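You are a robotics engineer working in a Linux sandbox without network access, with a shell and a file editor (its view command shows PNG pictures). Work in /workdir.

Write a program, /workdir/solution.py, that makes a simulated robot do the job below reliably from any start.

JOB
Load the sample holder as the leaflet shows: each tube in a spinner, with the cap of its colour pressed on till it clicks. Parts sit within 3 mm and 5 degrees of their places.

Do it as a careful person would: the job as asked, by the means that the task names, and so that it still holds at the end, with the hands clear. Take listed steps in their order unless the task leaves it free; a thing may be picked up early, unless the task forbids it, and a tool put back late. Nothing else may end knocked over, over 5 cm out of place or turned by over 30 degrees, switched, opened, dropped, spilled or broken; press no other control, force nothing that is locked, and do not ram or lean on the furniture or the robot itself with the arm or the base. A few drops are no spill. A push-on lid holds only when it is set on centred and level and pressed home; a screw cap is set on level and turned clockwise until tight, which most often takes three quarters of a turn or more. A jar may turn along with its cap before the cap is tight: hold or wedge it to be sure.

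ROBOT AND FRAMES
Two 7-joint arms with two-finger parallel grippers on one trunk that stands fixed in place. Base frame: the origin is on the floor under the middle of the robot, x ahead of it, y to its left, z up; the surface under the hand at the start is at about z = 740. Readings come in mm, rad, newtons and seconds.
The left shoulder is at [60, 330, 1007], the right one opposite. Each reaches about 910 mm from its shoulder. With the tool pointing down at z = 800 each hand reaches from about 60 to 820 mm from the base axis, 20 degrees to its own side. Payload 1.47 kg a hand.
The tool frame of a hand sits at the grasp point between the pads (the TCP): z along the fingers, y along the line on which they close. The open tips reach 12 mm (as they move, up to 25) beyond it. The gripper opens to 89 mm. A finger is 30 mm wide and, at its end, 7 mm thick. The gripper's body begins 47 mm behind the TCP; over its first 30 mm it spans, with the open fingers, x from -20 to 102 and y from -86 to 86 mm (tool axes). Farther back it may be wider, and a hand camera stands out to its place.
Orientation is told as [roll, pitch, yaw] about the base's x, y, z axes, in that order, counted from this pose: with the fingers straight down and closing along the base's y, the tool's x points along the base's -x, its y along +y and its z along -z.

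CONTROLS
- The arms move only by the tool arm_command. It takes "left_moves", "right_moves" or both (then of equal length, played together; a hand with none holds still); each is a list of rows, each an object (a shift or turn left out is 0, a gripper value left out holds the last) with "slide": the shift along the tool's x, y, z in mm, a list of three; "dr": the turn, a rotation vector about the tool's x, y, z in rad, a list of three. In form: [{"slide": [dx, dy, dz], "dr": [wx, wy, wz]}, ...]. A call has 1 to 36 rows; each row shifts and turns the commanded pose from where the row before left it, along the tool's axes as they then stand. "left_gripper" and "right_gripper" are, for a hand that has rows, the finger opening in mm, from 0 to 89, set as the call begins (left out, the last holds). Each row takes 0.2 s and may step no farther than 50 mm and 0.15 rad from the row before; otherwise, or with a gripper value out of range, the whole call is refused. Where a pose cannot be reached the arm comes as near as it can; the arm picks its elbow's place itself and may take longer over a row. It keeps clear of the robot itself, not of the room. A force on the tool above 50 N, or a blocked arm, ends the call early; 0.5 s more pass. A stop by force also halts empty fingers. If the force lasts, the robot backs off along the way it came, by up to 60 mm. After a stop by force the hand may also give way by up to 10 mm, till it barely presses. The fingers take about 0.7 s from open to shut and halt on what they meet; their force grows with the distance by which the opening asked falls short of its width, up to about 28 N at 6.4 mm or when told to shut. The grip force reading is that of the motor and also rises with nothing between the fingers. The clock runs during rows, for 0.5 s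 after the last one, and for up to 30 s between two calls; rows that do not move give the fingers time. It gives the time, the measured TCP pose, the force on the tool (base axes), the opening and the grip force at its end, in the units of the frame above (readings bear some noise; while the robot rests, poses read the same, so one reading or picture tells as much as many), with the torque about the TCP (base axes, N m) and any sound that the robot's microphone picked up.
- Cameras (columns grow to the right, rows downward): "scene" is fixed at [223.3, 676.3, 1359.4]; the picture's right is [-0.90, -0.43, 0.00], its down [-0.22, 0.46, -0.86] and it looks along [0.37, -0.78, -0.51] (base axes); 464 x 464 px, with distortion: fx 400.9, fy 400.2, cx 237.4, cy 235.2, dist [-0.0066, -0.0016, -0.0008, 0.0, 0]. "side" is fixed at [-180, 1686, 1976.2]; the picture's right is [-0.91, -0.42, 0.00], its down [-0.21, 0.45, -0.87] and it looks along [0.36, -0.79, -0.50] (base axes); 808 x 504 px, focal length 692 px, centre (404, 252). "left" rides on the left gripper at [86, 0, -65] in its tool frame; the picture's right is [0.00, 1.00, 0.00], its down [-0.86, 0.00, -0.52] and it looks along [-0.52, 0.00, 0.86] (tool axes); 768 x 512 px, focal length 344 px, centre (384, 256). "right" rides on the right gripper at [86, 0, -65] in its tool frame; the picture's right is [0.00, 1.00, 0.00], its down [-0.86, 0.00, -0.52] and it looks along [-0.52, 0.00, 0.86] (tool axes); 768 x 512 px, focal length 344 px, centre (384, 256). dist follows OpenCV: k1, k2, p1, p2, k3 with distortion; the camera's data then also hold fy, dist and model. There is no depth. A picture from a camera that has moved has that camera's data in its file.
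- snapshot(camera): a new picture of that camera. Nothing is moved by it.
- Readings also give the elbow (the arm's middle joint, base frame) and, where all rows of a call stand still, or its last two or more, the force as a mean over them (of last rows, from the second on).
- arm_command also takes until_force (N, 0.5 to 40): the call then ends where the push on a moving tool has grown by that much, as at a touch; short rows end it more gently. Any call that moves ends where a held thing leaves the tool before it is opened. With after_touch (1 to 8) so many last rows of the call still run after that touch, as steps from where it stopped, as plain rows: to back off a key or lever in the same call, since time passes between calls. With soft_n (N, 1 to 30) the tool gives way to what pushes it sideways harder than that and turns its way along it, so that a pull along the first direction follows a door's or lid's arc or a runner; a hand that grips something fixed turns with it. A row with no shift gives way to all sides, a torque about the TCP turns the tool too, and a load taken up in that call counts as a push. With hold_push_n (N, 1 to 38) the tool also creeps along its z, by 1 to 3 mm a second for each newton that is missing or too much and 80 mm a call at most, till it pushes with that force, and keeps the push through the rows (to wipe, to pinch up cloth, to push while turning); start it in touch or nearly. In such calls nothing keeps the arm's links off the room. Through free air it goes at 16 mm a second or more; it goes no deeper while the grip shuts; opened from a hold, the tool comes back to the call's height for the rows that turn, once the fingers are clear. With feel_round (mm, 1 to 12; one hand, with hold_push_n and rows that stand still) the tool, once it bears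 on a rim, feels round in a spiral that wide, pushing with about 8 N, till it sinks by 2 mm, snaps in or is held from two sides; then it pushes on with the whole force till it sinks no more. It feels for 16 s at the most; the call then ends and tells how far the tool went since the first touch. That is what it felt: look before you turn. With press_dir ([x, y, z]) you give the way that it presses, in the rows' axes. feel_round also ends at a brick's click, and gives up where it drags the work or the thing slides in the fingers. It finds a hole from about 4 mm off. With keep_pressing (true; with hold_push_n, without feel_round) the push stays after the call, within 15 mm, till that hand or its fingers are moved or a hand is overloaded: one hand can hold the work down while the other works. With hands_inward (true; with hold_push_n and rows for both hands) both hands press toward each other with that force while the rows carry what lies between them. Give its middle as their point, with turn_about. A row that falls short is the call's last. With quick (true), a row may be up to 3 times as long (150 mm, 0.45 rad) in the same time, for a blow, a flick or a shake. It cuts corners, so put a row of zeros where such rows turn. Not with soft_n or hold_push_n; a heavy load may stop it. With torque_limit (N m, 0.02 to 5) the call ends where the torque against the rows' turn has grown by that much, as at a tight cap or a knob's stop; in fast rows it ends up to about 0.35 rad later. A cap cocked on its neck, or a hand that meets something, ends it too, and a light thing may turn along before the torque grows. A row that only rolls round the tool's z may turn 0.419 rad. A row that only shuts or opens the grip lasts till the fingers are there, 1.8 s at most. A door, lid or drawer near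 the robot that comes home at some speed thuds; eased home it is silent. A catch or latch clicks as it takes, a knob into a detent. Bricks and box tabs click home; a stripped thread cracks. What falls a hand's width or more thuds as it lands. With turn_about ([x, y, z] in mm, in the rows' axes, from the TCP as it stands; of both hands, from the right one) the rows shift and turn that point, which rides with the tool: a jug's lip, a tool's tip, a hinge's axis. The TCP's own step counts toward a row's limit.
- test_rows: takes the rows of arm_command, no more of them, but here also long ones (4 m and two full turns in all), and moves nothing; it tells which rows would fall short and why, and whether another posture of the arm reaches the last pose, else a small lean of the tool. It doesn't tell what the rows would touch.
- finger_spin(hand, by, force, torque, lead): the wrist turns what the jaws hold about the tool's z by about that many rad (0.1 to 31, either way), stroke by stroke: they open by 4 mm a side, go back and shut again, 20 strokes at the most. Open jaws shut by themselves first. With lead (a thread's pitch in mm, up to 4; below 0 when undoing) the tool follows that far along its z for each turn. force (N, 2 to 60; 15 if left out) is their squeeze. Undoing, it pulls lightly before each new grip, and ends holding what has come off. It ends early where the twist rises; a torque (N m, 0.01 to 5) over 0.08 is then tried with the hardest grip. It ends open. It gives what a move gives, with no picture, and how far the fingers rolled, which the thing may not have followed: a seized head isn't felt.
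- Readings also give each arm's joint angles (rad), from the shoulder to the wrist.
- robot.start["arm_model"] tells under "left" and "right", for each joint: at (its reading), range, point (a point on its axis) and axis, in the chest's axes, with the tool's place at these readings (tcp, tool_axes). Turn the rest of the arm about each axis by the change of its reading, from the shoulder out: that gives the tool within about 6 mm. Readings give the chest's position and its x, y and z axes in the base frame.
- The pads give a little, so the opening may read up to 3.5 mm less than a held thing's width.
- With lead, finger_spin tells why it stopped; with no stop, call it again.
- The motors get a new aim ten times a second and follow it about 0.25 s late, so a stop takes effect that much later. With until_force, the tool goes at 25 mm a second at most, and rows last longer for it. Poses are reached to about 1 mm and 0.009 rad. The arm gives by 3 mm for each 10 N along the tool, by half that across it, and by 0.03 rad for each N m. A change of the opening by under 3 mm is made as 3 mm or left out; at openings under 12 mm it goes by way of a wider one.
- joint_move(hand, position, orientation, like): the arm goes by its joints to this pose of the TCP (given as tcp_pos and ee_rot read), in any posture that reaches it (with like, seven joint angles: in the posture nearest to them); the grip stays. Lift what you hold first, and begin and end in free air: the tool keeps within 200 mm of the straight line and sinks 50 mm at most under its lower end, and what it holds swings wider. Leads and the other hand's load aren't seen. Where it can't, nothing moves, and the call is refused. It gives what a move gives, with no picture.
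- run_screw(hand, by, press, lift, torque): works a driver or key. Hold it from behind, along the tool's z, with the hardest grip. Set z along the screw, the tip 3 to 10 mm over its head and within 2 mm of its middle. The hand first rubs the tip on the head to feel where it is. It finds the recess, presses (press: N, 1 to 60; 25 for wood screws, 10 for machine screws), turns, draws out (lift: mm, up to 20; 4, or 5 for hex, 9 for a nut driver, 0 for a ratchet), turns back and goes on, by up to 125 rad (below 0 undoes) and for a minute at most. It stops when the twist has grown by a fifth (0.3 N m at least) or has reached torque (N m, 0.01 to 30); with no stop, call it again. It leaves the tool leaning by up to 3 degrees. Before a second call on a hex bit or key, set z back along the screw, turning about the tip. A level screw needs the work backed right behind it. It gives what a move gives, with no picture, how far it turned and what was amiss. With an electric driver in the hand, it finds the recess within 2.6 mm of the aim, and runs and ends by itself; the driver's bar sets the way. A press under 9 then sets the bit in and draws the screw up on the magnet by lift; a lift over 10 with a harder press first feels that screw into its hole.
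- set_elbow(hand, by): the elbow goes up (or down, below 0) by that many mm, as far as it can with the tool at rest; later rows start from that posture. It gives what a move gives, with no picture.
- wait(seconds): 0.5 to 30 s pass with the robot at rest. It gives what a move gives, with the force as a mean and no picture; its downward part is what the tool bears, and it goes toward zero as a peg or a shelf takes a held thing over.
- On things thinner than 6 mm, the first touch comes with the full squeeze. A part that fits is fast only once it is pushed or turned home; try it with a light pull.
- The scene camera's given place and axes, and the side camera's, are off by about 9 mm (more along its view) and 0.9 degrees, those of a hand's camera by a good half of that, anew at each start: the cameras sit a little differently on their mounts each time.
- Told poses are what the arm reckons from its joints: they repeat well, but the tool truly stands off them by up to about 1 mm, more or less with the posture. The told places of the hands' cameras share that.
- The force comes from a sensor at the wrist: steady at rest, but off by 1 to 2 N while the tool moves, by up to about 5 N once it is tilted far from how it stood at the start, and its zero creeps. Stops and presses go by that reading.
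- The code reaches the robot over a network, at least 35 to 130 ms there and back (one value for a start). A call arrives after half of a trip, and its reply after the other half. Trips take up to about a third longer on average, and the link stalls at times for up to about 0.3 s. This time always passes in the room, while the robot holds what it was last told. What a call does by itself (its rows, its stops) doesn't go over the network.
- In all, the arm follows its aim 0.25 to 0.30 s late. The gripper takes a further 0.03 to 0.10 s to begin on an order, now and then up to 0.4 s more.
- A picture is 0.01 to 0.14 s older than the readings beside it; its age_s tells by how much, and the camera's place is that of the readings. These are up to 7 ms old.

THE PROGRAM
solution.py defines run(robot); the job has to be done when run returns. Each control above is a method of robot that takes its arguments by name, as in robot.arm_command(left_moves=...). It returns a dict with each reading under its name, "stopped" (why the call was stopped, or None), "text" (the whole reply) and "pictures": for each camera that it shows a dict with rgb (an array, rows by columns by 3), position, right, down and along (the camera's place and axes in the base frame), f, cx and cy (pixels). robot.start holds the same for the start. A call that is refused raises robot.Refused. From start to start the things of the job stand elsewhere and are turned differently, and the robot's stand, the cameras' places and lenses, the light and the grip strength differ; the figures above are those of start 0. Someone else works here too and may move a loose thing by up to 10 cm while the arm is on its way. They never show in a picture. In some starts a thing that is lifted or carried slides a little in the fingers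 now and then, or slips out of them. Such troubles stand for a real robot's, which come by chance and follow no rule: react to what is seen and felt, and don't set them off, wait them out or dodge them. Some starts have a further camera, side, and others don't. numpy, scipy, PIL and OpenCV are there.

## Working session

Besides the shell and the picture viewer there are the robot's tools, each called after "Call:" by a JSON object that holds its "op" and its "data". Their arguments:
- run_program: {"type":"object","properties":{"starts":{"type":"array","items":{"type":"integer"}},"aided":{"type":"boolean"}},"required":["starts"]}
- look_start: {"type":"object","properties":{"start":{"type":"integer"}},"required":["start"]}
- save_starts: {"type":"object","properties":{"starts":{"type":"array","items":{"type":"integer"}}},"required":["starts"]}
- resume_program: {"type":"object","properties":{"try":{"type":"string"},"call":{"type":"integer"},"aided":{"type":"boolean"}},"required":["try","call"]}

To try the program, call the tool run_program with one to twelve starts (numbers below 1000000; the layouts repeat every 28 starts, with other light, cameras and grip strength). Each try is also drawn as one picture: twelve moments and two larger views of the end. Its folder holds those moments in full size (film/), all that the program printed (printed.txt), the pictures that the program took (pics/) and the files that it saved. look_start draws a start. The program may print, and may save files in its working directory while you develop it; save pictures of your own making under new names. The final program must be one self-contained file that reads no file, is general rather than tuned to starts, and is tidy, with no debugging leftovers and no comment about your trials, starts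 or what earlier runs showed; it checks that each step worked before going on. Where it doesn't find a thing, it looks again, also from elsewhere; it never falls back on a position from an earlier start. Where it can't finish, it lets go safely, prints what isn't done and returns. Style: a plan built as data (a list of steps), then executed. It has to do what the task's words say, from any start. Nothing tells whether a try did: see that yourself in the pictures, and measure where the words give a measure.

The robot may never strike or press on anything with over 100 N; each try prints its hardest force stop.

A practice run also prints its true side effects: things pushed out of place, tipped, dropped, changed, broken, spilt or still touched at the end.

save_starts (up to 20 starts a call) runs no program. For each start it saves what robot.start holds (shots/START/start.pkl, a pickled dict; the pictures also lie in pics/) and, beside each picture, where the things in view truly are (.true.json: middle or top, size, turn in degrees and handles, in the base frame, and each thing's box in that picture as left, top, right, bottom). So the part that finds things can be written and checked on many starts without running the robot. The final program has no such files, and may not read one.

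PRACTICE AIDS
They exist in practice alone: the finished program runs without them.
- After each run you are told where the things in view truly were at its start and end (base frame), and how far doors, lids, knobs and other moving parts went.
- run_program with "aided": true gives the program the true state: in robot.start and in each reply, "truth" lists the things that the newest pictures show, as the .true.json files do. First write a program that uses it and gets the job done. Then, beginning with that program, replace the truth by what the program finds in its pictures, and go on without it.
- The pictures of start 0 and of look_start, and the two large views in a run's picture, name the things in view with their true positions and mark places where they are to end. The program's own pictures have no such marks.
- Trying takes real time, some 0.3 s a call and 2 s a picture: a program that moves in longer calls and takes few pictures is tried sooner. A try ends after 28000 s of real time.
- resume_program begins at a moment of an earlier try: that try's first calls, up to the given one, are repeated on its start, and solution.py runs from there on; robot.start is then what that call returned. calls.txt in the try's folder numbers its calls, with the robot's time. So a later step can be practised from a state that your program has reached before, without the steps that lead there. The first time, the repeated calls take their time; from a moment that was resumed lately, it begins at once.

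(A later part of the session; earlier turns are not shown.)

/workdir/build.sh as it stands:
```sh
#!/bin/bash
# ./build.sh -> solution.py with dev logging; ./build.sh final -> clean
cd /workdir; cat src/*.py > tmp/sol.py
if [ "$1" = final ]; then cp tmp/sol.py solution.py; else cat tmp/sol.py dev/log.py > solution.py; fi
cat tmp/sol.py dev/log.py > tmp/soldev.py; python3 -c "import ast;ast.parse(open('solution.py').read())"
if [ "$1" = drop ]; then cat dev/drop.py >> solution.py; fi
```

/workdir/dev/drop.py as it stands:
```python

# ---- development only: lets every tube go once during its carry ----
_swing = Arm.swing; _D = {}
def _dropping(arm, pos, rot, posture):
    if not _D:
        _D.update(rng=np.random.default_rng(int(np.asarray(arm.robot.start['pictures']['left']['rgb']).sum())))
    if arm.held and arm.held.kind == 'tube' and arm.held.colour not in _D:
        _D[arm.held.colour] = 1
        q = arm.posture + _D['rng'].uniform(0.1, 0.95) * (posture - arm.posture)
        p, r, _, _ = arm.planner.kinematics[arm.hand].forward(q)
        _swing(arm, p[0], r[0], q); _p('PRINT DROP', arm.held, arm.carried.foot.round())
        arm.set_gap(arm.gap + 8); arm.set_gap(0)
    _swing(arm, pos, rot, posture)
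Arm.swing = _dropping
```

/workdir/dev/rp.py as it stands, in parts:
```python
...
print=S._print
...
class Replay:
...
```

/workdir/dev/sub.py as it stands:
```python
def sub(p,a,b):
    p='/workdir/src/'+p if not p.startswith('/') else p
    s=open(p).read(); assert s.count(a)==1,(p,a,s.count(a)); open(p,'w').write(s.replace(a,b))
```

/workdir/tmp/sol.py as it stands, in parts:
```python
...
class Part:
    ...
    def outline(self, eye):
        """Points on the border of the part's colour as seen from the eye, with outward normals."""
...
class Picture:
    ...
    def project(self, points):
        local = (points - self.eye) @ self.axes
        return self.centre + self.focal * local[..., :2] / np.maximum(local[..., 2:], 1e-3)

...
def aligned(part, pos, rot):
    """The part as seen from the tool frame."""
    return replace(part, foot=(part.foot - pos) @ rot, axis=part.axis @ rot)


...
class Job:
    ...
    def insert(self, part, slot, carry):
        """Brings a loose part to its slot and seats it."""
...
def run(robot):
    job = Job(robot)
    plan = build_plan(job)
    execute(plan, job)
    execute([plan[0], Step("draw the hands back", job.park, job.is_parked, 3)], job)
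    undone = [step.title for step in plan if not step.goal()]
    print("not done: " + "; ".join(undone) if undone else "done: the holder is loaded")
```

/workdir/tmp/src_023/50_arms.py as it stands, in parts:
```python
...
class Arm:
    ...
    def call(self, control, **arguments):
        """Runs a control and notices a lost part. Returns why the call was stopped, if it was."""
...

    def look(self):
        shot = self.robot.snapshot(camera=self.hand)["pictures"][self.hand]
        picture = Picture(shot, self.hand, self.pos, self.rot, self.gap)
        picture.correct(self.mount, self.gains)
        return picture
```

```bash
cd /workdir && python3 - <<'E'
import sys; sys.path.insert(0,'dev')
from sub import sub
sub('50_arms.py','''    def look(self):
        shot =''','''    def look(self):
        """A picture of the hand's camera. Since it lags behind the readings, the arm first comes to rest."""
        self.call(self.robot.wait, seconds=0.5)
        shot =''')
E
tail -9 src/50_arms.py; cut -c1-220 runs/024_start231/log.txt | sed -n 1,70p; ls runs/024_start231/film; python3 dev/odd.py runs/024_start{224,115,59,233,234}
```

```text
    def look(self):
        """A picture of the hand's camera. Since it lags behind the readings, the arm first comes to rest."""
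        self.call(self.robot.wait, seconds=0.5)
        shot = self.robot.snapshot(camera=self.hand)["pictures"][self.hand]
        picture = Picture(shot, self.hand, self.pos, self.rot, self.gap)
        picture.correct(self.mount, self.gains)
        return picture


  37 SURVEY loaded  loose ['rt764,262', 'yt661,254', 'bt815,266', 'gt712,258', 'ts668,-300', 'ts492,132', 'ts562,6', 'ts704,44', 'rc499,85', 'yc514,-188', 'bc573,53', 'gc489,-151']
  37 STAGE to [445. -30. 748.] t1
  37 TAKE yellow cap [ 514. -188.  760.] t1 r 2.1 w15 y-90 p0 -> y-75 p0
  42   settle [ 0.37  0.36 -0.01] m0.75 
  44   feel 61 4.0N False pos [ 515.  -193.2  782.7] F [ 0.   0.  -0.2] gap 22.8
  46   grip [ 0.13  0.49 -0.01] t0.0 m0.73 
  49   feel 46 4.0N False foot z -163.2 F [ 0.1 -0.1 -0.1] gap 14.9
  50   feel 15 4.0N False foot z -178.2 F [0.1 0.  0.5] gap 14.9
  53   settle [-0.66 -0.28  0.01] m0.99 
  53 STAGE to [400.  60. 748.] t0
  53 TAKE green cap [ 489. -151.  760.] t0 r 7.3 w15 y-15 p45 -> y0 p45
  58   settle [ 0.07 -0.33  0.02] m0.98 
  60   feel 60 4.0N False pos [ 495.2 -152.6  789.8] F [-0.3  0.1 -0.1] gap 22.8
  62   grip [-0.07  0.37 -0.  ] t0.0 m0.73 
  65   feel 46 4.0N False foot z -163.2 F [-0.5  0.  -0.1] gap 14.9
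  66   feel 15 4.0N False foot z -178.4 F [-0.2  0.1  0.3] gap 14.9
  69   settle [-0.07 -0.85  0.02] m0.98 
  69 TAKE spinner [492. 132. 768.] t1 l 0.4 w25 y165 p-15 -> y-150 p-14
  75   settle [ 1.23 -0.09  0.02] m0.94 
  77   feel 59 4.0N False pos [495.9 131.5 799.7] F [0.  0.  0.1] gap 33.1
  79   grip [ 0.65  0.15 -0.02] t0.1 m0.89 
  83   held [ 0.01 -0.02  0.06] dt0.0 t0.5 m0.88 
  83   aim 0 [1.3  0.28 0.  ]
  89   feel 13 4.0N False foot z 16.0 F [ 0.1 -0.2 -0.4] gap 24.5
  90   feel 11 5.0N False foot z 4.4 F [ 0.2  0.1 -0.2] gap 24.5
  91   feel 9 4.0N True foot z 0.5 F [ 0.1 -0.1  0.5] gap 24.5
  95   seated [0.49 0.01 0.74] t1.4 
  95 TAKE spinner [562.   6. 768.] t0 l 0.4 w25 y150 p-15 -> y-135 p-15
  99   settle [ 1.06  0.17 -0.  ] m0.81 
 101   feel 59 4.0N False pos [565.6   4.6 800.1] F [0.3 0.2 0.4] gap 32.4
 103   grip [ 0.91 -0.11  0.  ] t0.0 m0.79 
 107   held [ 0.25 -0.08 -0.17] dt0.1 t0.4 m0.81 
 107   aim 1 [1.21 0.49 0.  ]
 112   feel 12 4.0N False foot z 15.8 F [-0.1  0.1 -0.1] gap 24.0
 113   feel 11 5.0N False foot z 5.1 F [ 0.2  0.2 -0.4] gap 24.0
 114   feel 10 4.0N True foot z 0.4 F [-0.1  0.   0.1] gap 24.0
 118   seated [0.64 0.29 0.35] t1.6 
 118 TAKE spinner [ 668. -300.  768.] t0 r 0.5 w25 y165 p-15 -> y105 p-15
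 125   settle [ 1.53 -0.09  0.05] m0.89 
 127   feel 60 4.0N False pos [ 672.4 -300.5  798.9] F [-0.3  0.   0. ] gap 32.9
 129   grip [ 0.58 -0.22  0.04] t0.2 m0.85 
 133   held [-0.09 -0.14 -0.06] dt0.1 t0.4 m0.82 
 133   aim 2 [ 0.27 -1.54  0.  ]
 137   feel 13 4.0N False foot z 15.7 F [-0.3  0.  -0.2] gap 24.0
 138   feel 11 5.0N False foot z 5.6 F [-0.2  0.2 -0.3] gap 24.0
 139   feel 11 4.0N True foot z 0.2 F [-0.5 -0.1  0.5] gap 24.0
 143   seated [ 0.56 -0.5   0.01] t2.0 
 143 TAKE spinner [704.  44. 768.] t0 l 2.4 w25 y-180 p0 -> y-180 p-0
 151   settle [1.02 0.33 0.14] m0.87 
 153   feel 60 4.0N False pos [705.1  45.  795.8] F [-0.7  0.5 -0.1] gap 33.1
 155   grip [0.38 0.33 0.03] t0.1 m0.79 
 156    ! arm_command None stopped in row 4 (left hand): the held thing left the tool; the commanded pose is now the measured one
 156 PRINT load spinner 4 of 4: the spinner slipped out of the fingers
 196 SURVEY loaded s0:0.6 s1:0.8 s2:0.5 loose ['rt764,262', 'yt661,254', 'bt816,267', 'gt712,258', 'rc499,85', 'yc445,-29', 'bc573,53', 'gc401,60']
 196 PRINT load spinner 4 of 4: no spinner that the hands can reach is in view
 234 SURVEY loaded s0:0.8 s1:0.8 s2:0.7 loose ['rt764,262', 'yt661,254', 'bt816,267', 'gt713,258', 'rc499,85', 'yc445,-29', 'bc573,53', 'gc401,60']
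 234 PRINT load spinner 4 of 4: no spinner that the hands can reach is in view
 272 SURVEY loaded s0:0.8 s1:0.7 s2:0.8 loose ['rt764,262', 'yt661,254', 'bt816,266', 'gt712,258', 'rc499,85', 'yc445,-29', 'bc573,53', 'gc401,60']
 272 PRINT load spinner 4 of 4: no spinner that the hands can reach is in view
 310 SURVEY loaded s0:0.4 s1:0.6 s2:0.4 loose ['rt764,262', 'yt661,254', 'bt816,267', 'gt712,258', 'rc499,85', 'yc445,-29', 'bc573,53', 'gc401,60']
 310 PRINT load spinner 4 of 4: no spinner that the hands can reach is in view
 348 SURVEY loaded s0:0.7 s1:0.8 s2:0.8 loose ['rt764,263', 'yt661,254', 'bt816,267', 'gt712,258', 'rc499,85', 'yc445,-29', 'bc573,52', 'gc401,60']
 348 PRINT load spinner 4 of 4: no spinner that the hands can reach is in view
 386 SURVEY loaded s0:0.8 s1:0.8 s2:0.6 loose ['rt764,262', 'yt661,254', 'bt816,266', 'gt712,258', 'rc499,85', 'yc445,-29', 'bc573,53', 'gc401,60']
 386 PRINT load spinner 4 of 4: no spinner that the hands can reach is in view
 424 SURVEY loaded s0:0.6 s1:0.8 s2:0.4 loose ['rt764,263', 'yt661,254', 'bt816,267', 'gt712,258', 'rc499,85', 'yc445,-29', 'bc573,53', 'gc401,60']
 424 PRINT load spinner 4 of 4: no spinner that the hands can reach is in view
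 462 SURVEY loaded s0:0.9 s1:1.0 s2:0.7 loose ['rt764,263', 'yt661,254', 'bt816,267', 'gt712,258', 'rc499,85', 'yc445,-29', 'bc573,53', 'gc401,60']
 462 PRINT load spinner 4 of 4: no spinner that the hands can reach is in view
 500 SURVEY loaded s0:0.6 s1:0.6 s2:0.4 loose ['rt764,262', 'yt661,254', 'bt816,267', 'gt712,258', 'rc499,85', 'yc445,-29', 'bc573,53', 'gc401,60']
00_0s.png
01_25s.png
02_88s.png
03_115s.png
04_157s.png
05_220s.png
06_276s.png
07_382s.png
08_494s.png
09_627s.png
10_860s.png
11_951s.png
024_start224 37 stage; green cap: 55 settle [-2.25 -5.86 0.01] m0.93; 55 stage; green cap: 72 settle [-4.77 2.91 0.02] m0.96; 114 S-0.2; green tube: 213 held [ 0.02 -0.08 -1.87] dt0.5 t1.1 m0.87; red cap: 346 held [ 0.3 0.17 -1.23] dt0.0 t0.3 m0.66; blue cap: 375 held [-0.01 0.06 0.06] dt0.0 t0.8 m0.24; 381 blue cap rim; 387 blue cap rim; 390 blue cap rim; 394 blue cap rim; 397 blue cap rim; 400 blue cap rim; 403 blue cap rim; 406 blue cap rim; 411 blue cap rim; 414 blue cap rim; 417 blue cap rim; 417 PRINT load cap 4 of 4: the blue cap did not go into slot 3; blue cap: 477 held [0.03 0.11 0.03] dt0.0 t0.1 m0.41; 482 blue cap rim; 488 blue cap rim; 491 blue cap rim; 494 blue cap rim
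024_start115 37 stage; 37 green cap cost 10.4; 55 stage; 70    ! arm_command None stopped in row 10 (left hand): the held thing left the tool; the commanded pose is no; 70 PRINT bring out what the spinners would hem in: the green cap slipped out of the fingers; 111 stage; green cap: 128 settle [-1.13 4.97 0.01] m0.99; 128 stage; green cap: 145 settle [2. 4.08 0. ] m0.99; 190 S1.8; green cap: 359 grip [-0.44 -0.32 0.03] t0.0 m0.44; yellow cap: 390 held [ 0.04 0.03 -0.01] dt0.0 t0.4 m0.36; 394 yellow cap rim; 400 yellow cap rim; 403 yellow cap rim; 406 yellow cap rim; 412 yellow cap rim; 418 yellow cap rim; 421 yellow cap rim; 426 yellow cap rim; 429 yellow cap rim; 432 yellow cap rim; 435 yellow cap rim; 435 PRINT load cap 2 of 4: the yellow cap did not go into slot 2; yellow cap: 511 seated [-0.21 -0.65 2.69] t0.6; red cap: 519 settle [ 2.7 -1.61 0.03] m0.98; red cap: 523 grip [-2.54 -1.14 -0.01] t0.0 m0.74; red cap: 527 held [0.03 0.04 1.26] dt0.0 t0.1 m0.73
024_start59 37 stage; 37 green cap cost 10.3; 55 stage; green cap: 74 settle [1.06 5.96 0. ] m0.99; 108    ! arm_command None stopped in row 3 (right hand): the held thing left the tool; the commanded pose is n; 108 PRINT load spinner 2 of 4: the spinner slipped out of the fingers; 215 S1.4; 343 PRINT load cap 1 of 4: the fingers shut to 0 mm, not on the green cap; 428 yellow cap rim; 434 yellow cap rim; 437 yellow cap rim; 441 yellow cap rim; 469 red cap rim
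024_start233 128 stage; 128 yellow cap cost 15.2; 148 stage; yellow cap: 165 settle [4.88 0.64 0.01] m0.99; green tube: 206 held [-0.91 0.96 -1.29] dt0.3 t0.4 m0.89; 287 PRINT load cap 1 of 4: the fingers shut to 0 mm, not on the yellow cap; 344 yellow cap rim
024_start234 37 stage; 57 stage; 57 spinner cost 7.4; spinner: 74 settle [-5.83 2.2 0.14] m0.85; 74 stage; 160 S1.5; 305    ! joint_move None stopped (left hand): the held thing left the tool; the commanded pose is now the meas; 305 PRINT load cap 1 of 4: the blue cap slipped out of the fingers; 352 PRINT load cap 1 of 4: the fingers shut to 0 mm, not on the red cap; 474 stage; blue cap: 484 grip [-0.2 -0.38 0.02] t179.9 m0.44; blue cap: 492 settle [0.47 6.65 0.03] m0.97; 492 stage; blue cap: 510 settle [5.47 4. 0. ] m0.99; blue cap: 525 held [ 0.48 -0.07 1.36] dt0.0 t0.2 m0.80; blue cap: 539 seated [-0.44 0.38 2.58] t0.2
```

View /workdir/runs/024_start231/film.png

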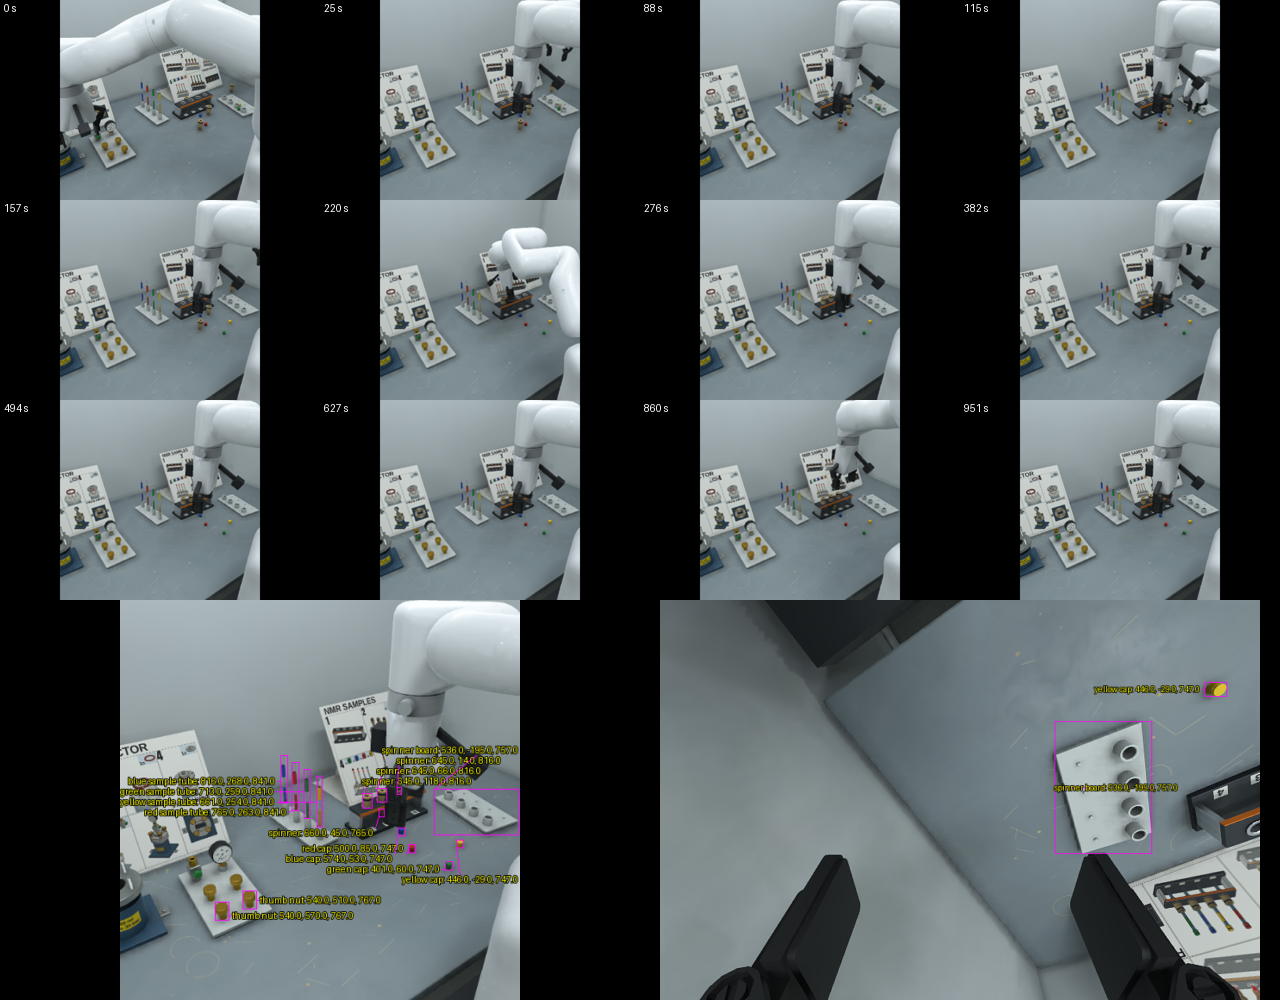

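```bash
cd /workdir && awk '$1>=365 && $1<=420' runs/024_start224/log.txt | cut -c1-150; awk '$1>=465 && $1<=505' runs/024_start224/log.txt | cut -c1-150; awk '$1>=380 && $1<=396' runs/024_start115/log.txt | cut -c1-150; cat > tmp/capv.py <<'E'
import sys; sys.path.insert(0,'/workdir/dev')
from rp import *
got=[]
def hook(name):
    f=getattr(S,name)
    def g(part,pic,*a):
        r=f(part,pic,*a); got.append((S._N[0],name,part,r,pic)); return r
    setattr(S,name,g)
hook('gripped_part'); hook('held_part')
out=[]
for name,calls in (('024_start224',(371,375,473,477)),('024_start115',(386,390))):
    got.clear()
    try: S.run(Replay(name,max(calls)+1))
    except End: pass
    for n,fn,part,(fit,m),p in got:
        if part.kind=='cap': print(name,n,fn,part.colour,'in tool',aligned(fit,p.tcp,p.tool).middle,round(m,2))
        if n in calls:
            c=p.project(fit.middle).astype(int); lo=c-[42,50]; hi=c+[42,50]; K=5
            im=cv2.resize(gam(p.rgb[lo[1]:hi[1],lo[0]:hi[0]].astype(np.uint8),.5),None,fx=K,fy=K,interpolation=cv2.INTER_CUBIC)
            for u in (p.project(fit.outline(p.eye)[0])-lo+.5)*K-.5: cv2.circle(im,(round(u[0]),round(u[1])),2,(255,0,255),-1)
            out.append(im)
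cv2.imwrite('tmp/capv.png',np.vstack([np.hstack(out[0::2]),np.hstack(out[1::2])])[...,::-1])
E
python3 tmp/capv.py
```

```text
 367   settle [-1.94 -1.33 -0.04] m0.96 
 369   feel 60 4.0N False pos [ 733.7 -123.5  771. ] F [-0.8  0.   0. ] gap 22.9
 371   grip [-0.76 -0.05  0.02] t0.0 m0.52 
 375   held [-0.01  0.06  0.06] dt0.0 t0.8 m0.24 
 375   aim 2 [-1.54  3.62  0.01]
 381   feel 12 4.0N True foot z 12.0 F [-0.9  0.   0.3] gap 14.9
 387   feel 14 4.0N True foot z 12.0 F [-0.5 -0.1  0.5] gap 14.9
 390   feel 14 4.0N True foot z 12.0 F [-0.9 -0.2  0.3] gap 14.9
 394   feel 12 4.0N True foot z 12.0 F [-0.9 -0.2  0.2] gap 14.9
 397   feel 13 4.0N True foot z 11.9 F [-0.9 -0.2  0.3] gap 14.9
 400   feel 13 4.0N True foot z 12.1 F [-0.7  0.1  0.3] gap 14.9
 403   feel 13 4.0N True foot z 12.2 F [-0.8 -0.1  0.6] gap 14.9
 406   feel 14 4.0N True foot z 12.2 F [-0.5 -0.3  0.2] gap 14.9
 411   feel 13 4.0N True foot z 11.9 F [-0.8  0.   0.4] gap 14.9
 414   feel 13 4.0N True foot z 12.2 F [-0.7 -0.2  0.3] gap 14.9
 417   feel 13 4.0N True foot z 12.0 F [-0.7  0.1  0.4] gap 14.9
 417 PRINT load cap 4 of 4: the blue cap did not go into slot 3
 469   settle [-0.97  0.68 -0.02] m0.98 
 471   feel 60 4.0N False pos [ 732.2 -119.3  771.2] F [-0.6 -0.1  0.1] gap 22.3
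 473   grip [ 0.02 -0.54  0.02] t0.0 m0.69 
 477   held [0.03 0.11 0.03] dt0.0 t0.1 m0.41 
 477   aim 2 [-0.27  2.89  0.  ]
 482   feel 13 4.0N True foot z 11.7 F [-1.  -0.3  1. ] gap 14.9
 488   feel 13 4.0N True foot z 11.9 F [-0.3 -0.3  0.9] gap 14.9
 491   feel 13 4.0N True foot z 11.7 F [-0.5 -0.1  0.8] gap 14.9
 494   feel 13 4.0N True foot z 11.9 F [-0.6 -0.2  0.4] gap 14.9
 500   feel 12 4.0N False foot z 3.4 F [-0.9 -0.3  0.4] gap 14.9
 501    ! arm_command snap stopped in row 17 (right hand): the force on the tool changed by as much as was asked; the commanded pose now lies on the r
 501   feel 32 16N True foot z -3.0 F [-0.9 -0.4  1.5] gap 14.9
 382   settle [-1.01 -1.6   0.  ] m0.99 
 384   feel 60 4.0N False pos [ 486.6 -253.5  769.7] F [-1.   0.1 -0.5] gap 22.3
 386   grip [ 0.1   1.1  -0.02] t0.0 m0.90 
 390   held [ 0.04  0.03 -0.01] dt0.0 t0.4 m0.36 
 390   aim 1 [ 2.33  3.46 -0.  ]
 394   feel 13 4.0N True foot z 11.4 F [-0.7 -0.5  0.3] gap 14.9
417 load cap 4 of 4: the blue cap did not go into slot 3
calls 478 cpu 74
024_start224 46 gripped_part green in tool [ 0.48 -0.04 24.56] 0.59
024_start224 64 gripped_part green in tool [-5.63 -0.15 23.6 ] 0.68
024_start224 286 gripped_part yellow in tool [ 5.38 -0.2  22.83] 0.8
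024_start224 290 held_part yellow in tool [ 5.52 -0.23 22.99] 0.82
024_start224 314 gripped_part green in tool [ 3.89 -0.03 21.82] 0.65
024_start224 318 held_part green in tool [ 4.4   0.03 21.93] 0.82
024_start224 341 gripped_part red in tool [ 6.73  0.02 21.9 ] 0.82
024_start224 346 held_part red in tool [ 6.95  0.11 23.15] 0.66
024_start224 371 gripped_part blue in tool [ 3.39  0.07 23.04] 0.52
024_start224 375 held_part blue in tool [ 3.32  0.11 22.99] 0.24
024_start224 473 gripped_part blue in tool [ 3.38  0.09 23.14] 0.69
024_start224 477 held_part blue in tool [ 3.34  0.2  23.12] 0.41
70 bring out what the spinners would hem in: the green cap slipped out of the fingers
calls 391 cpu 90
024_start115 46 gripped_part green in tool [-12.49  -0.14  20.78] 0.48
024_start115 66 gripped_part green in tool [-6.32  0.08 25.27] 0.47
024_start115 120 gripped_part green in tool [-10.91   0.11  20.13] 0.84
024_start115 137 gripped_part green in tool [-9.87  0.1  21.14] 0.88
024_start115 359 gripped_part green in tool [ 2.6  -0.02 23.58] 0.44
024_start115 363 held_part green in tool [ 2.45  0.02 23.45] 0.59
024_start115 386 gripped_part yellow in tool [ 4.92 -0.13 21.84] 0.9
024_start115 390 held_part yellow in tool [ 4.92 -0.07 21.85] 0.36
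```

View /workdir/tmp/capv.png

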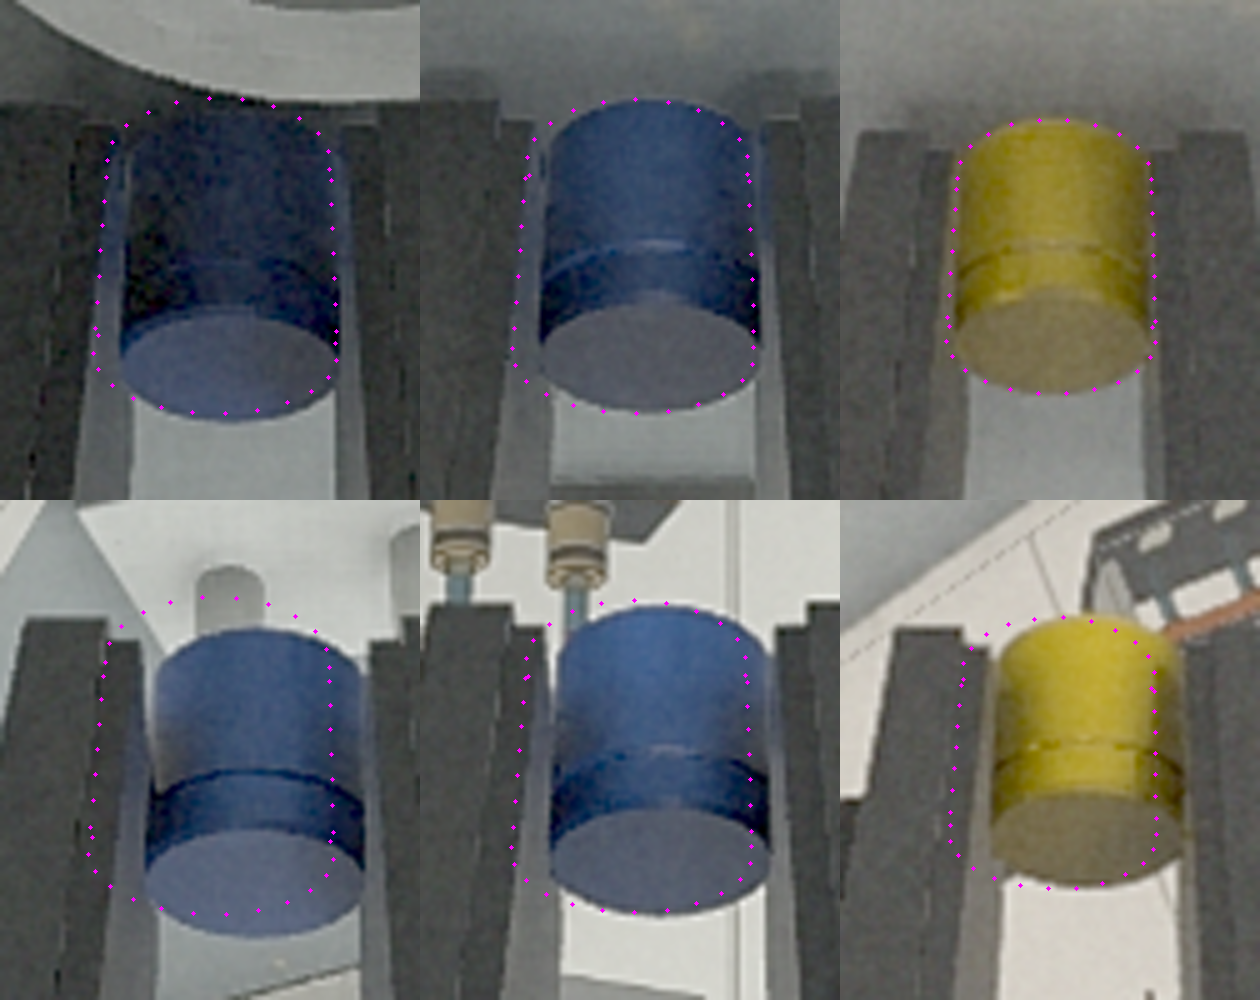

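```bash
cd /workdir && ./build.sh && grep -c "robot.wait" solution.py
```

```text
1
```

Call:
{"op": "run_program", "data": {"starts": [224,115,59,235,236,237,238]}}

```text
start 224: the program ran to its end; ended at 755 s after 495 calls; force stops 0; side effects: none; picture: runs/025_start224/film.png
truly, at the start (base frame, mm): spinner middle [741.0, -19.0, 767.0], turned -36.0 degrees; spinner middle [579.0, 125.0, 767.0], turned 139.0 degrees; spinner middle [512.0, -102.0, 767.0], turned 97.0 degrees; spinner middle [576.0, -90.0, 767.0], turned -39.0 degrees; red sample tube middle [734.0, 240.0, 841.0], turned -102.0 degrees; yellow sample tube middle [632.0, 261.0, 841.0], turned -102.0 degrees; blue sample tube middle [784.0, 229.0, 841.0], turned -102.0 degrees; green sample tube middle [683.0, 250.0, 841.0], turned -102.0 degrees; red cap middle [607.0, -288.0, 747.0], turned 38.0 degrees; yellow cap middle [457.0, -243.0, 747.0], turned 101.0 degrees; blue cap middle [740.0, -121.0, 747.0], turned -135.0 degrees; green cap middle [740.0, -175.0, 747.0], turned -164.0 degrees; thumb nut middle [540.0, 570.0, 767.0], turned -90.0 degrees; thumb nut middle [540.0, 510.0, 767.0], turned -90.0 degrees; thumb nut middle [605.0, 570.0, 767.0], turned -90.0 degrees; thumb nut middle [605.0, 510.0, 767.0], turned -90.0 degrees
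truly, at the end (base frame, mm): spinner middle [645.0, -38.0, 816.0], turned -22.0 degrees; spinner middle [645.0, 14.0, 816.0], turned 121.0 degrees; spinner middle [645.0, 117.0, 816.0], turned 120.0 degrees; spinner middle [645.0, 66.0, 816.0], turned -30.0 degrees; red sample tube middle [645.0, 117.0, 841.0], turned -115.0 degrees; yellow sample tube middle [645.0, 66.0, 841.0], turned -41.0 degrees; blue sample tube middle [645.0, 14.0, 841.0], turned -132.0 degrees; green sample tube middle [645.0, -39.0, 841.0], turned -131.0 degrees; red cap middle [645.0, 117.0, 926.0], turned -138.0 degrees; yellow cap middle [645.0, 66.0, 927.0], turned 153.0 degrees; blue cap middle [645.0, 15.0, 927.0], turned -120.0 degrees; green cap middle [645.0, -38.0, 926.0], turned -154.0 degrees; thumb nut middle [540.0, 510.0, 767.0], turned -90.0 degrees; thumb nut middle [540.0, 570.0, 767.0], turned -90.0 degrees
495 done: the holder is loaded
calls 495 cpu 78

start 115: the program ran to its end; ended at 806 s after 521 calls; force stops 0; side effects: none; picture: runs/025_start115/film.png
truly, at the start (base frame, mm): spinner middle [730.0, 19.0, 767.0], turned -149.0 degrees; spinner middle [722.0, -94.0, 767.0], turned 157.0 degrees; spinner middle [563.0, 40.0, 767.0], turned -38.0 degrees; spinner middle [738.0, -149.0, 767.0], turned 52.0 degrees; red sample tube middle [672.0, 263.0, 841.0], turned -89.0 degrees; yellow sample tube middle [568.0, 261.0, 841.0], turned -89.0 degrees; blue sample tube middle [724.0, 264.0, 841.0], turned -89.0 degrees; green sample tube middle [620.0, 262.0, 841.0], turned -89.0 degrees; red cap middle [585.0, -87.0, 747.0], turned 17.0 degrees; yellow cap middle [487.0, -255.0, 747.0], turned -60.0 degrees; blue cap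 middle [657.0, -107.0, 747.0], turned 78.0 degrees; green cap middle [764.0, -232.0, 747.0], turned -67.0 degrees; thumb nut middle [540.0, 570.0, 767.0], turned -90.0 degrees; thumb nut middle [540.0, 510.0, 767.0], turned -90.0 degrees; thumb nut middle [605.0, 570.0, 767.0], turned -90.0 degrees; thumb nut middle [605.0, 510.0, 767.0], turned -90.0 degrees
truly, at the end (base frame, mm): spinner middle [645.0, 14.0, 816.0], turned -150.0 degrees; spinner middle [646.0, 66.0, 816.0], turned 180.0 degrees; spinner middle [645.0, 118.0, 816.0], turned 8.0 degrees; spinner middle [645.0, -38.0, 816.0], turned 59.0 degrees; red sample tube middle [645.0, 119.0, 841.0], turned -104.0 degrees; yellow sample tube middle [646.0, 66.0, 841.0], turned 1.0 degrees; blue sample tube middle [645.0, 14.0, 841.0], turned -104.0 degrees; green sample tube middle [645.0, -38.0, 841.0], turned -44.0 degrees; red cap middle [646.0, 119.0, 927.0], turned 32.0 degrees; yellow cap middle [645.0, 66.0, 927.0], turned -14.0 degrees; blue cap middle [645.0, 14.0, 926.0], turned 63.0 degrees; green cap middle [645.0, -38.0, 926.0], turned 101.0 degrees; thumb nut middle [540.0, 510.0, 767.0], turned -90.0 degrees; thumb nut middle [540.0, 570.0, 767.0], turned -90.0 degrees
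521 done: the holder is loaded
calls 521 cpu 73

start 59: the program ran to its end; ended at 1001 s after 639 calls; force stops 0; side effects: none; picture: runs/025_start59/film.png
truly, at the start (base frame, mm): spinner middle [730.0, 19.0, 767.0], turned -149.0 degrees; spinner middle [722.0, -94.0, 767.0], turned 157.0 degrees; spinner middle [563.0, 40.0, 767.0], turned -38.0 degrees; spinner middle [738.0, -149.0, 767.0], turned 52.0 degrees; red sample tube middle [672.0, 263.0, 841.0], turned -89.0 degrees; yellow sample tube middle [568.0, 261.0, 841.0], turned -89.0 degrees; blue sample tube middle [724.0, 264.0, 841.0], turned -89.0 degrees; green sample tube middle [620.0, 262.0, 841.0], turned -89.0 degrees; red cap middle [585.0, -87.0, 747.0], turned 17.0 degrees; yellow cap middle [487.0, -255.0, 747.0], turned -60.0 degrees; blue cap middle [657.0, -107.0, 747.0], turned 78.0 degrees; green cap middle [764.0, -232.0, 747.0], turned -67.0 degrees; thumb nut middle [540.0, 570.0, 767.0], turned -90.0 degrees; thumb nut middle [540.0, 510.0, 767.0], turned -90.0 degrees; thumb nut middle [605.0, 570.0, 767.0], turned -90.0 degrees; thumb nut middle [605.0, 510.0, 767.0], turned -90.0 degrees
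truly, at the end (base frame, mm): spinner middle [644.0, 14.0, 816.0], turned -150.0 degrees; spinner middle [644.0, 66.0, 816.0], turned -180.0 degrees; spinner middle [645.0, 118.0, 816.0], turned -71.0 degrees; spinner middle [645.0, -38.0, 816.0], turned 68.0 degrees; red sample tube middle [645.0, 118.0, 841.0], turned -104.0 degrees; yellow sample tube middle [645.0, 66.0, 841.0], turned 1.0 degrees; blue sample tube middle [644.0, 14.0, 841.0], turned -104.0 degrees; green sample tube middle [645.0, -38.0, 841.0], turned -45.0 degrees; red cap middle [645.0, 118.0, 927.0], turned 32.0 degrees; yellow cap middle [646.0, 65.0, 927.0], turned -13.0 degrees; blue cap middle [645.0, 14.0, 927.0], turned 64.0 degrees; green cap middle [645.0, -38.0, 927.0], turned 66.0 degrees; thumb nut middle [540.0, 510.0, 767.0], turned -90.0 degrees; thumb nut middle [540.0, 570.0, 767.0], turned -90.0 degrees
61 bring out what the spinners would hem in: the fingers met something on the way to the green cap
129 bring out what the spinners would hem in: the fingers shut to 0 mm, not on the green cap
639 done: the holder is loaded
calls 639 cpu 121

start 235: the program ran to its end; ended at 696 s after 468 calls; force stops 0; side effects: none; picture: runs/025_start235/film.png
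truly, at the start (base frame, mm): spinner middle [734.0, 19.0, 767.0], turned -117.0 degrees; spinner middle [521.0, 88.0, 767.0], turned 105.0 degrees; spinner middle [749.0, -146.0, 767.0], turned 160.0 degrees; spinner middle [749.0, 79.0, 767.0], turned 8.0 degrees; red sample tube middle [684.0, 250.0, 841.0], turned -85.0 degrees; yellow sample tube middle [580.0, 241.0, 841.0], turned -85.0 degrees; blue sample tube middle [736.0, 254.0, 841.0], turned -85.0 degrees; green sample tube middle [632.0, 246.0, 841.0], turned -85.0 degrees; red cap middle [541.0, -278.0, 747.0], turned -135.0 degrees; yellow cap middle [713.0, 109.0, 747.0], turned -168.0 degrees; blue cap middle [532.0, 39.0, 747.0], turned 88.0 degrees; green cap middle [578.0, 41.0, 747.0], turned 30.0 degrees; tube holder middle [658.0, 248.0, 766.0], turned -85.0 degrees; spinner board middle [615.0, -180.0, 757.0], turned -90.0 degrees; thumb nut middle [540.0, 510.0, 767.0], turned -90.0 degrees
truly, at the end (base frame, mm): spinner middle [644.0, 66.0, 816.0], turned -118.0 degrees; spinner middle [644.0, 119.0, 816.0], turned 150.0 degrees; spinner middle [645.0, -38.0, 816.0], turned -179.0 degrees; spinner middle [645.0, 15.0, 816.0], turned -8.0 degrees; red sample tube middle [644.0, 119.0, 841.0], turned -91.0 degrees; yellow sample tube middle [644.0, 66.0, 841.0], turned 5.0 degrees; blue sample tube middle [645.0, 15.0, 841.0], turned -99.0 degrees; green sample tube middle [645.0, -38.0, 841.0], turned -177.0 degrees; red cap middle [644.0, 119.0, 926.0], turned 103.0 degrees; yellow cap middle [644.0, 66.0, 926.0], turned -123.0 degrees; blue cap middle [645.0, 15.0, 926.0], turned 29.0 degrees; green cap middle [646.0, -37.0, 927.0], turned 32.0 degrees; thumb nut middle [540.0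, 510.0, 767.0], turned -90.0 degrees; thumb nut middle [540.0, 570.0, 767.0], turned -90.0 degrees
468 done: the holder is loaded
calls 468 cpu 57

start 236: the program ran to its end; ended at 683 s after 470 calls; force stops 0; side effects: none; picture: runs/025_start236/film.png
truly, at the start (base frame, mm): spinner middle [441.0, -200.0, 767.0], turned 81.0 degrees; spinner middle [733.0, 44.0, 767.0], turned -123.0 degrees; spinner middle [674.0, -171.0, 779.0], turned -111.0 degrees; spinner middle [573.0, 57.0, 767.0], turned -162.0 degrees; red sample tube middle [778.0, 206.0, 841.0], turned -106.0 degrees; yellow sample tube middle [678.0, 234.0, 841.0], turned -106.0 degrees; blue sample tube middle [828.0, 191.0, 841.0], turned -106.0 degrees; green sample tube middle [728.0, 220.0, 841.0], turned -106.0 degrees; red cap middle [585.0, -328.0, 747.0], turned 144.0 degrees; yellow cap middle [492.0, -50.0, 747.0], turned 169.0 degrees; blue cap middle [644.0, -257.0, 759.0], turned 102.0 degrees; green cap middle [490.0, -296.0, 747.0], turned -42.0 degrees; spinner board middle [632.0, -234.0, 757.0], turned -70.0 degrees; thumb nut middle [540.0, 460.0, 767.0], turned -90.0 degrees; thumb nut middle [605.0, 460.0, 767.0], turned -90.0 degrees; thumb nut middle [540.0, 520.0, 767.0], turned -90.0 degrees
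truly, at the end (base frame, mm): spinner middle [645.0, 68.0, 816.0], turned 120.0 degrees; spinner middle [645.0, -88.0, 816.0], turned -136.0 degrees; spinner middle [644.0, -36.0, 816.0], turned -90.0 degrees; spinner middle [645.0, 16.0, 816.0], turned -157.0 degrees; red sample tube middle [645.0, 68.0, 841.0], turned -121.0 degrees; yellow sample tube middle [645.0, 17.0, 841.0], turned -121.0 degrees; blue sample tube middle [644.0, -36.0, 841.0], turned -150.0 degrees; green sample tube middle [645.0, -87.0, 841.0], turned -135.0 degrees; red cap middle [645.0, 68.0, 926.0], turned -127.0 degrees; yellow cap middle [645.0, 17.0, 926.0], turned 79.0 degrees; blue cap middle [644.0, -36.0, 927.0], turned 27.0 degrees; green cap middle [645.0, -87.0, 926.0], turned -116.0 degrees; thumb nut middle [540.0, 460.0, 767.0], turned -90.0 degrees; thumb nut middle [540.0, 520.0, 767.0], turned -90.0 degrees; thumb nut middle [605.0, 460.0, 767.0], turned -90.0 degrees
470 done: the holder is loaded
calls 470 cpu 57

start 237: the program ran to its end; ended at 671 s after 465 calls; force stops 0; side effects: none; picture: runs/025_start237/film.png
truly, at the start (base frame, mm): spinner middle [593.0, -49.0, 767.0], turned 68.0 degrees; spinner middle [591.0, -101.0, 767.0], turned 26.0 degrees; spinner middle [748.0, -386.0, 767.0], turned -72.0 degrees; spinner middle [732.0, -63.0, 767.0], turned 136.0 degrees; red sample tube middle [645.0, 157.0, 841.0], turned -84.0 degrees; yellow sample tube middle [542.0, 146.0, 841.0], turned -84.0 degrees; blue sample tube middle [697.0, 163.0, 841.0], turned -84.0 degrees; green sample tube middle [594.0, 152.0, 841.0], turned -84.0 degrees; red cap middle [599.0, -377.0, 747.0], turned 165.0 degrees; yellow cap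 middle [737.0, -114.0, 747.0], turned 149.0 degrees; blue cap middle [487.0, -398.0, 747.0], turned -116.0 degrees; green cap middle [743.0, -337.0, 747.0], turned -43.0 degrees; spinner board middle [615.0, -280.0, 757.0], turned -90.0 degrees; red gasket middle [550.0, 840.0, 769.0], turned -90.0 degrees; thumb nut middle [540.0, 470.0, 767.0], turned -90.0 degrees; thumb nut middle [605.0, 470.0, 767.0], turned -90.0 degrees
truly, at the end (base frame, mm): spinner middle [645.0, -33.0, 816.0], turned 64.0 degrees; spinner middle [645.0, 18.0, 816.0], turned 42.0 degrees; spinner middle [645.0, -138.0, 816.0], turned -36.0 degrees; spinner middle [645.0, -86.0, 816.0], turned 139.0 degrees; red sample tube middle [645.0, 18.0, 841.0], turned -102.0 degrees; yellow sample tube middle [645.0, -33.0, 841.0], turned -100.0 degrees; blue sample tube middle [645.0, -86.0, 841.0], turned -115.0 degrees; green sample tube middle [645.0, -138.0, 841.0], turned -98.0 degrees; red cap middle [645.0, 18.0, 927.0], turned 75.0 degrees; yellow cap middle [645.0, -34.0, 927.0], turned 149.0 degrees; blue cap middle [645.0, -85.0, 927.0], turned -177.0 degrees; green cap middle [645.0, -138.0, 926.0], turned -27.0 degrees; thumb nut middle [540.0, 410.0, 767.0], turned -90.0 degrees; thumb nut middle [540.0, 470.0, 767.0], turned -90.0 degrees; thumb nut middle [605.0, 410.0, 767.0], turned -90.0 degrees; thumb nut middle [605.0, 470.0, 767.0], turned -90.0 degrees
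465 done: the holder is loaded
calls 465 cpu 56

start 238: the program ran to its end; ended at 887 s after 563 calls; force stops 0; side effects: none; picture: runs/025_start238/film.png
truly, at the start (base frame, mm): spinner middle [724.0, -169.0, 767.0], turned -25.0 degrees; spinner middle [549.0, -50.0, 752.0], turned 88.0 degrees; spinner middle [454.0, -173.0, 753.0], turned -77.0 degrees; spinner middle [558.0, -152.0, 752.0], turned 98.0 degrees; red sample tube middle [647.0, 138.0, 841.0], turned -78.0 degrees; yellow sample tube middle [545.0, 116.0, 841.0], turned -78.0 degrees; blue sample tube middle [697.0, 148.0, 841.0], turned -78.0 degrees; green sample tube middle [596.0, 126.0, 841.0], turned -78.0 degrees; red cap middle [457.0, -131.0, 747.0], turned 32.0 degrees; yellow cap middle [534.0, -93.0, 747.0], turned 172.0 degrees; blue cap middle [460.0, -285.0, 747.0], turned 131.0 degrees; green cap middle [588.0, -208.0, 747.0], turned 12.0 degrees; tube holder middle [621.0, 132.0, 766.0], turned -78.0 degrees; thumb nut middle [540.0, 410.0, 767.0], turned -90.0 degrees; spinner board middle [615.0, -280.0, 757.0], turned -90.0 degrees; thumb nut middle [605.0, 410.0, 767.0], turned -90.0 degrees
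truly, at the end (base frame, mm): spinner middle [646.0, -138.0, 816.0], turned -28.0 degrees; spinner middle [644.0, -34.0, 816.0], turned 89.0 degrees; spinner middle [645.0, 18.0, 816.0], turned 146.0 degrees; spinner middle [646.0, -86.0, 816.0], turned -27.0 degrees; red sample tube middle [644.0, 18.0, 841.0], turned -94.0 degrees; yellow sample tube middle [644.0, -34.0, 841.0], turned -93.0 degrees; blue sample tube middle [645.0, -86.0, 841.0], turned -92.0 degrees; green sample tube middle [646.0, -138.0, 841.0], turned -108.0 degrees; red cap middle [645.0, 18.0, 926.0], turned 92.0 degrees; yellow cap middle [644.0, -34.0, 926.0], turned 173.0 degrees; blue cap middle [644.0, -86.0, 927.0], turned 57.0 degrees; green cap middle [645.0, -138.0, 927.0], turned 12.0 degrees; thumb nut middle [540.0, 410.0, 767.0], turned -90.0 degrees; thumb nut middle [540.0, 470.0, 767.0], turned -90.0 degrees; thumb nut middle [605.0, 410.0, 767.0], turned -90.0 degrees; thumb nut middle [605.0, 470.0, 767.0], turned -90.0 degrees
563 done: the holder is loaded
calls 563 cpu 100
```

```bash
cd /workdir; python3 dev/odd.py runs/025_*; for k in "aim"; do grep -h "  aim" runs/025_*/log.txt | python3 -c "
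import sys,re,numpy as np
a=np.array([np.array(re.findall(r'\[([^\]]*)\]',l)[0].split(),float) for l in sys.stdin]); print(len(a),a.mean(0).round(2),a.std(0).round(2),np.abs(a).max(0))"; done; grep -h "  aim" runs/022_*/log.txt | python3 -c "
import sys,re,numpy as np
a=np.array([np.array(re.findall(r'\[([^\]]*)\]',l)[0].split(),float) for l in sys.stdin]); print(len(a),a.mean(0).round(2),a.std(0).round(2),np.abs(a).max(0))"; sed -n 1,32p runs/025_start59/log.txt | cut -c1-230
```

```text
025_start115 53 stage; 53 green cap cost 10.2; 74 stage; green cap: 96 settle [ 1.02 3.86 -0. ] m0.97; spinner: 153 seated [0.06 0.46 2.65] t0.6; green cap: 365 seated [-0.47 0.19 2.6 ] t0.1; blue cap: 465 seated [-0.79 0.11 2.54] t0.2
025_start224 53 stage; green cap: 74 settle [ 1. -7.5 0. ] m0.93; 74 stage; green cap: 94 settle [-3.98 2.76 0.02] m0.98; 429 blue cap rim
025_start235 129 S1.0; blue cap: 300 held [-0.02 -0.06 1.72] dt0.0 t0.1 m0.73; yellow cap: 391 grip [ 0.49 -0.32 0.03] t0.0 m0.44
025_start236 
025_start237 133 S1.0
025_start238 53 stage; 76 stage; 76 spinner cost 6.7; 96 stage; 116 stage; 116 spinner cost 6.8; spinner: 136 settle [-3.03 -1.95 0.1 ] m0.91; 136 stage; red cap: 392 settle [ 2.56 -1.02 0.01] m0.98; green cap: 490 grip [ 0.31 0.03 -0. ] t0.0 m0.00
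025_start59 53 stage; 53 green cap cost 10.1; 61 green cap touch; 61 PRINT bring out what the spinners would hem in: the fingers met something on the way to the green cap; 118 stage; 118 green cap cost 10.4; 127 green cap touch; 129    ! arm_command None stopped in row 3 (right hand): the held thing left the tool; the commanded pose is n; 129 PRINT bring out what the spinners would hem in: the fingers shut to 0 mm, not on the green cap; 187 stage; 187 green cap cost 11.7; 208 stage; green cap: 227 settle [ 4.48 -0.72 0.01] m0.99
84 [0.23 0.15 0.  ] [0.68 0.8  0.  ] [2.96 2.34 0.01]
96 [0.06 0.15 0.  ] [0.69 0.89 0.  ] [3.05 4.52 0.01]
  53 SURVEY loaded  loose ['rt672,262', 'yt568,261', 'bt724,263', 'gt620,262', 'ts722,-94', 'ts730,19', 'ts563,40', 'ts738,-149', 'rc585,-87', 'yc488,-255', 'bc658,-107', 'gc764,-232t91']
  53 STAGE to [445. -75. 748.] t91
  53 TAKE green cap [ 764. -232.  748.] t91 r 10.1 w15 y-159 p15 -> y111 p15
  59   settle [0.09 0.28 0.  ] m0.97 
  61   feel 60 4.0N True pos [ 769.5 -229.5  776.6] F [-0.2 -0.1  0.6] gap 22.8
  61 PRINT bring out what the spinners would hem in: the fingers met something on the way to the green cap
 118 SURVEY loaded  loose ['rt672,262', 'yt568,261', 'bt724,263', 'gt620,262', 'ts730,19', 'ts722,-94', 'ts563,40', 'ts738,-149', 'rc586,-87', 'yc488,-255', 'bc658,-107', 'gc764,-232t90']
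 118 STAGE to [445. -75. 748.] t90
 118 TAKE green cap [ 764. -232.  748.] t90 r 10.4 w15 y22 p-15 -> y-68 p-15
 125   settle [ 0.35 -0.41 -0.02] m0.86 
 127   feel 60 4.0N True pos [ 770.7 -230.4  774.1] F [-0.1 -0.3  0.7] gap 22.4
 129    ! arm_command None stopped in row 3 (right hand): the held thing left the tool; the commanded pose is now the measured one
 129 PRINT bring out what the spinners would hem in: the fingers shut to 0 mm, not on the green cap
 187 SURVEY loaded  loose ['rt672,263', 'yt568,261', 'bt724,263', 'gt620,262', 'ts722,-94', 'ts730,19', 'ts738,-149', 'ts563,40', 'rc585,-87', 'yc488,-256', 'bc658,-107', 'gc769,-241t89']
 187 STAGE to [445. -75. 748.] t89
 187 TAKE green cap [ 769. -241.  748.] t89 r 11.7 w15 y22 p-35 -> y82 p-35
 194   settle [ 0.25 -0.35  0.01] m0.93 
 196   feel 59 4.0N False pos [ 769.3 -241.   771.3] F [-0.3 -0.5  1.2] gap 22.8
 199   grip [ 0.98  0.13 -0.01] t89.4 m0.89 
 203   feel 45 4.0N False foot z -156.4 F [0.2 0.1 1.1] gap 14.8
 204   feel 15 4.0N False foot z -170.8 F [ 0.3 -0.7  2.9] gap 14.8
 208   settle [ 2.07 -0.5  -0.01] m0.99 
 208 STAGE to [400.  15. 750.] t20
 208 TAKE green cap [449. -75. 747.] t90 r 1.9 w15 y-97 p-15 -> y-7 p55
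 214   settle [-0.93 -1.51 -0.01] m0.99 
 216   feel 60 4.0N False pos [449.7 -66.1 770. ] F [ 0.1 -0.4 -0.9] gap 22.8
 219   grip [ 0.57 -0.55  0.03] t90.0 m0.78 
 222   feel 45 4.0N False foot z -160.5 F [ 0.9 -0.4 -1.1] gap 14.8
 223   feel 15 4.0N False foot z -175.2 F [ 0.9 -0.3 -1.1] gap 14.8
 227   settle [ 4.48 -0.72  0.01] m0.99 
 227 TAKE spinner [563.  40. 768.] t0 l 0.3 w25 y135 p-15 -> y105 p-15
 234   settle [ 0.08  0.2  -0.05] m0.85 
```

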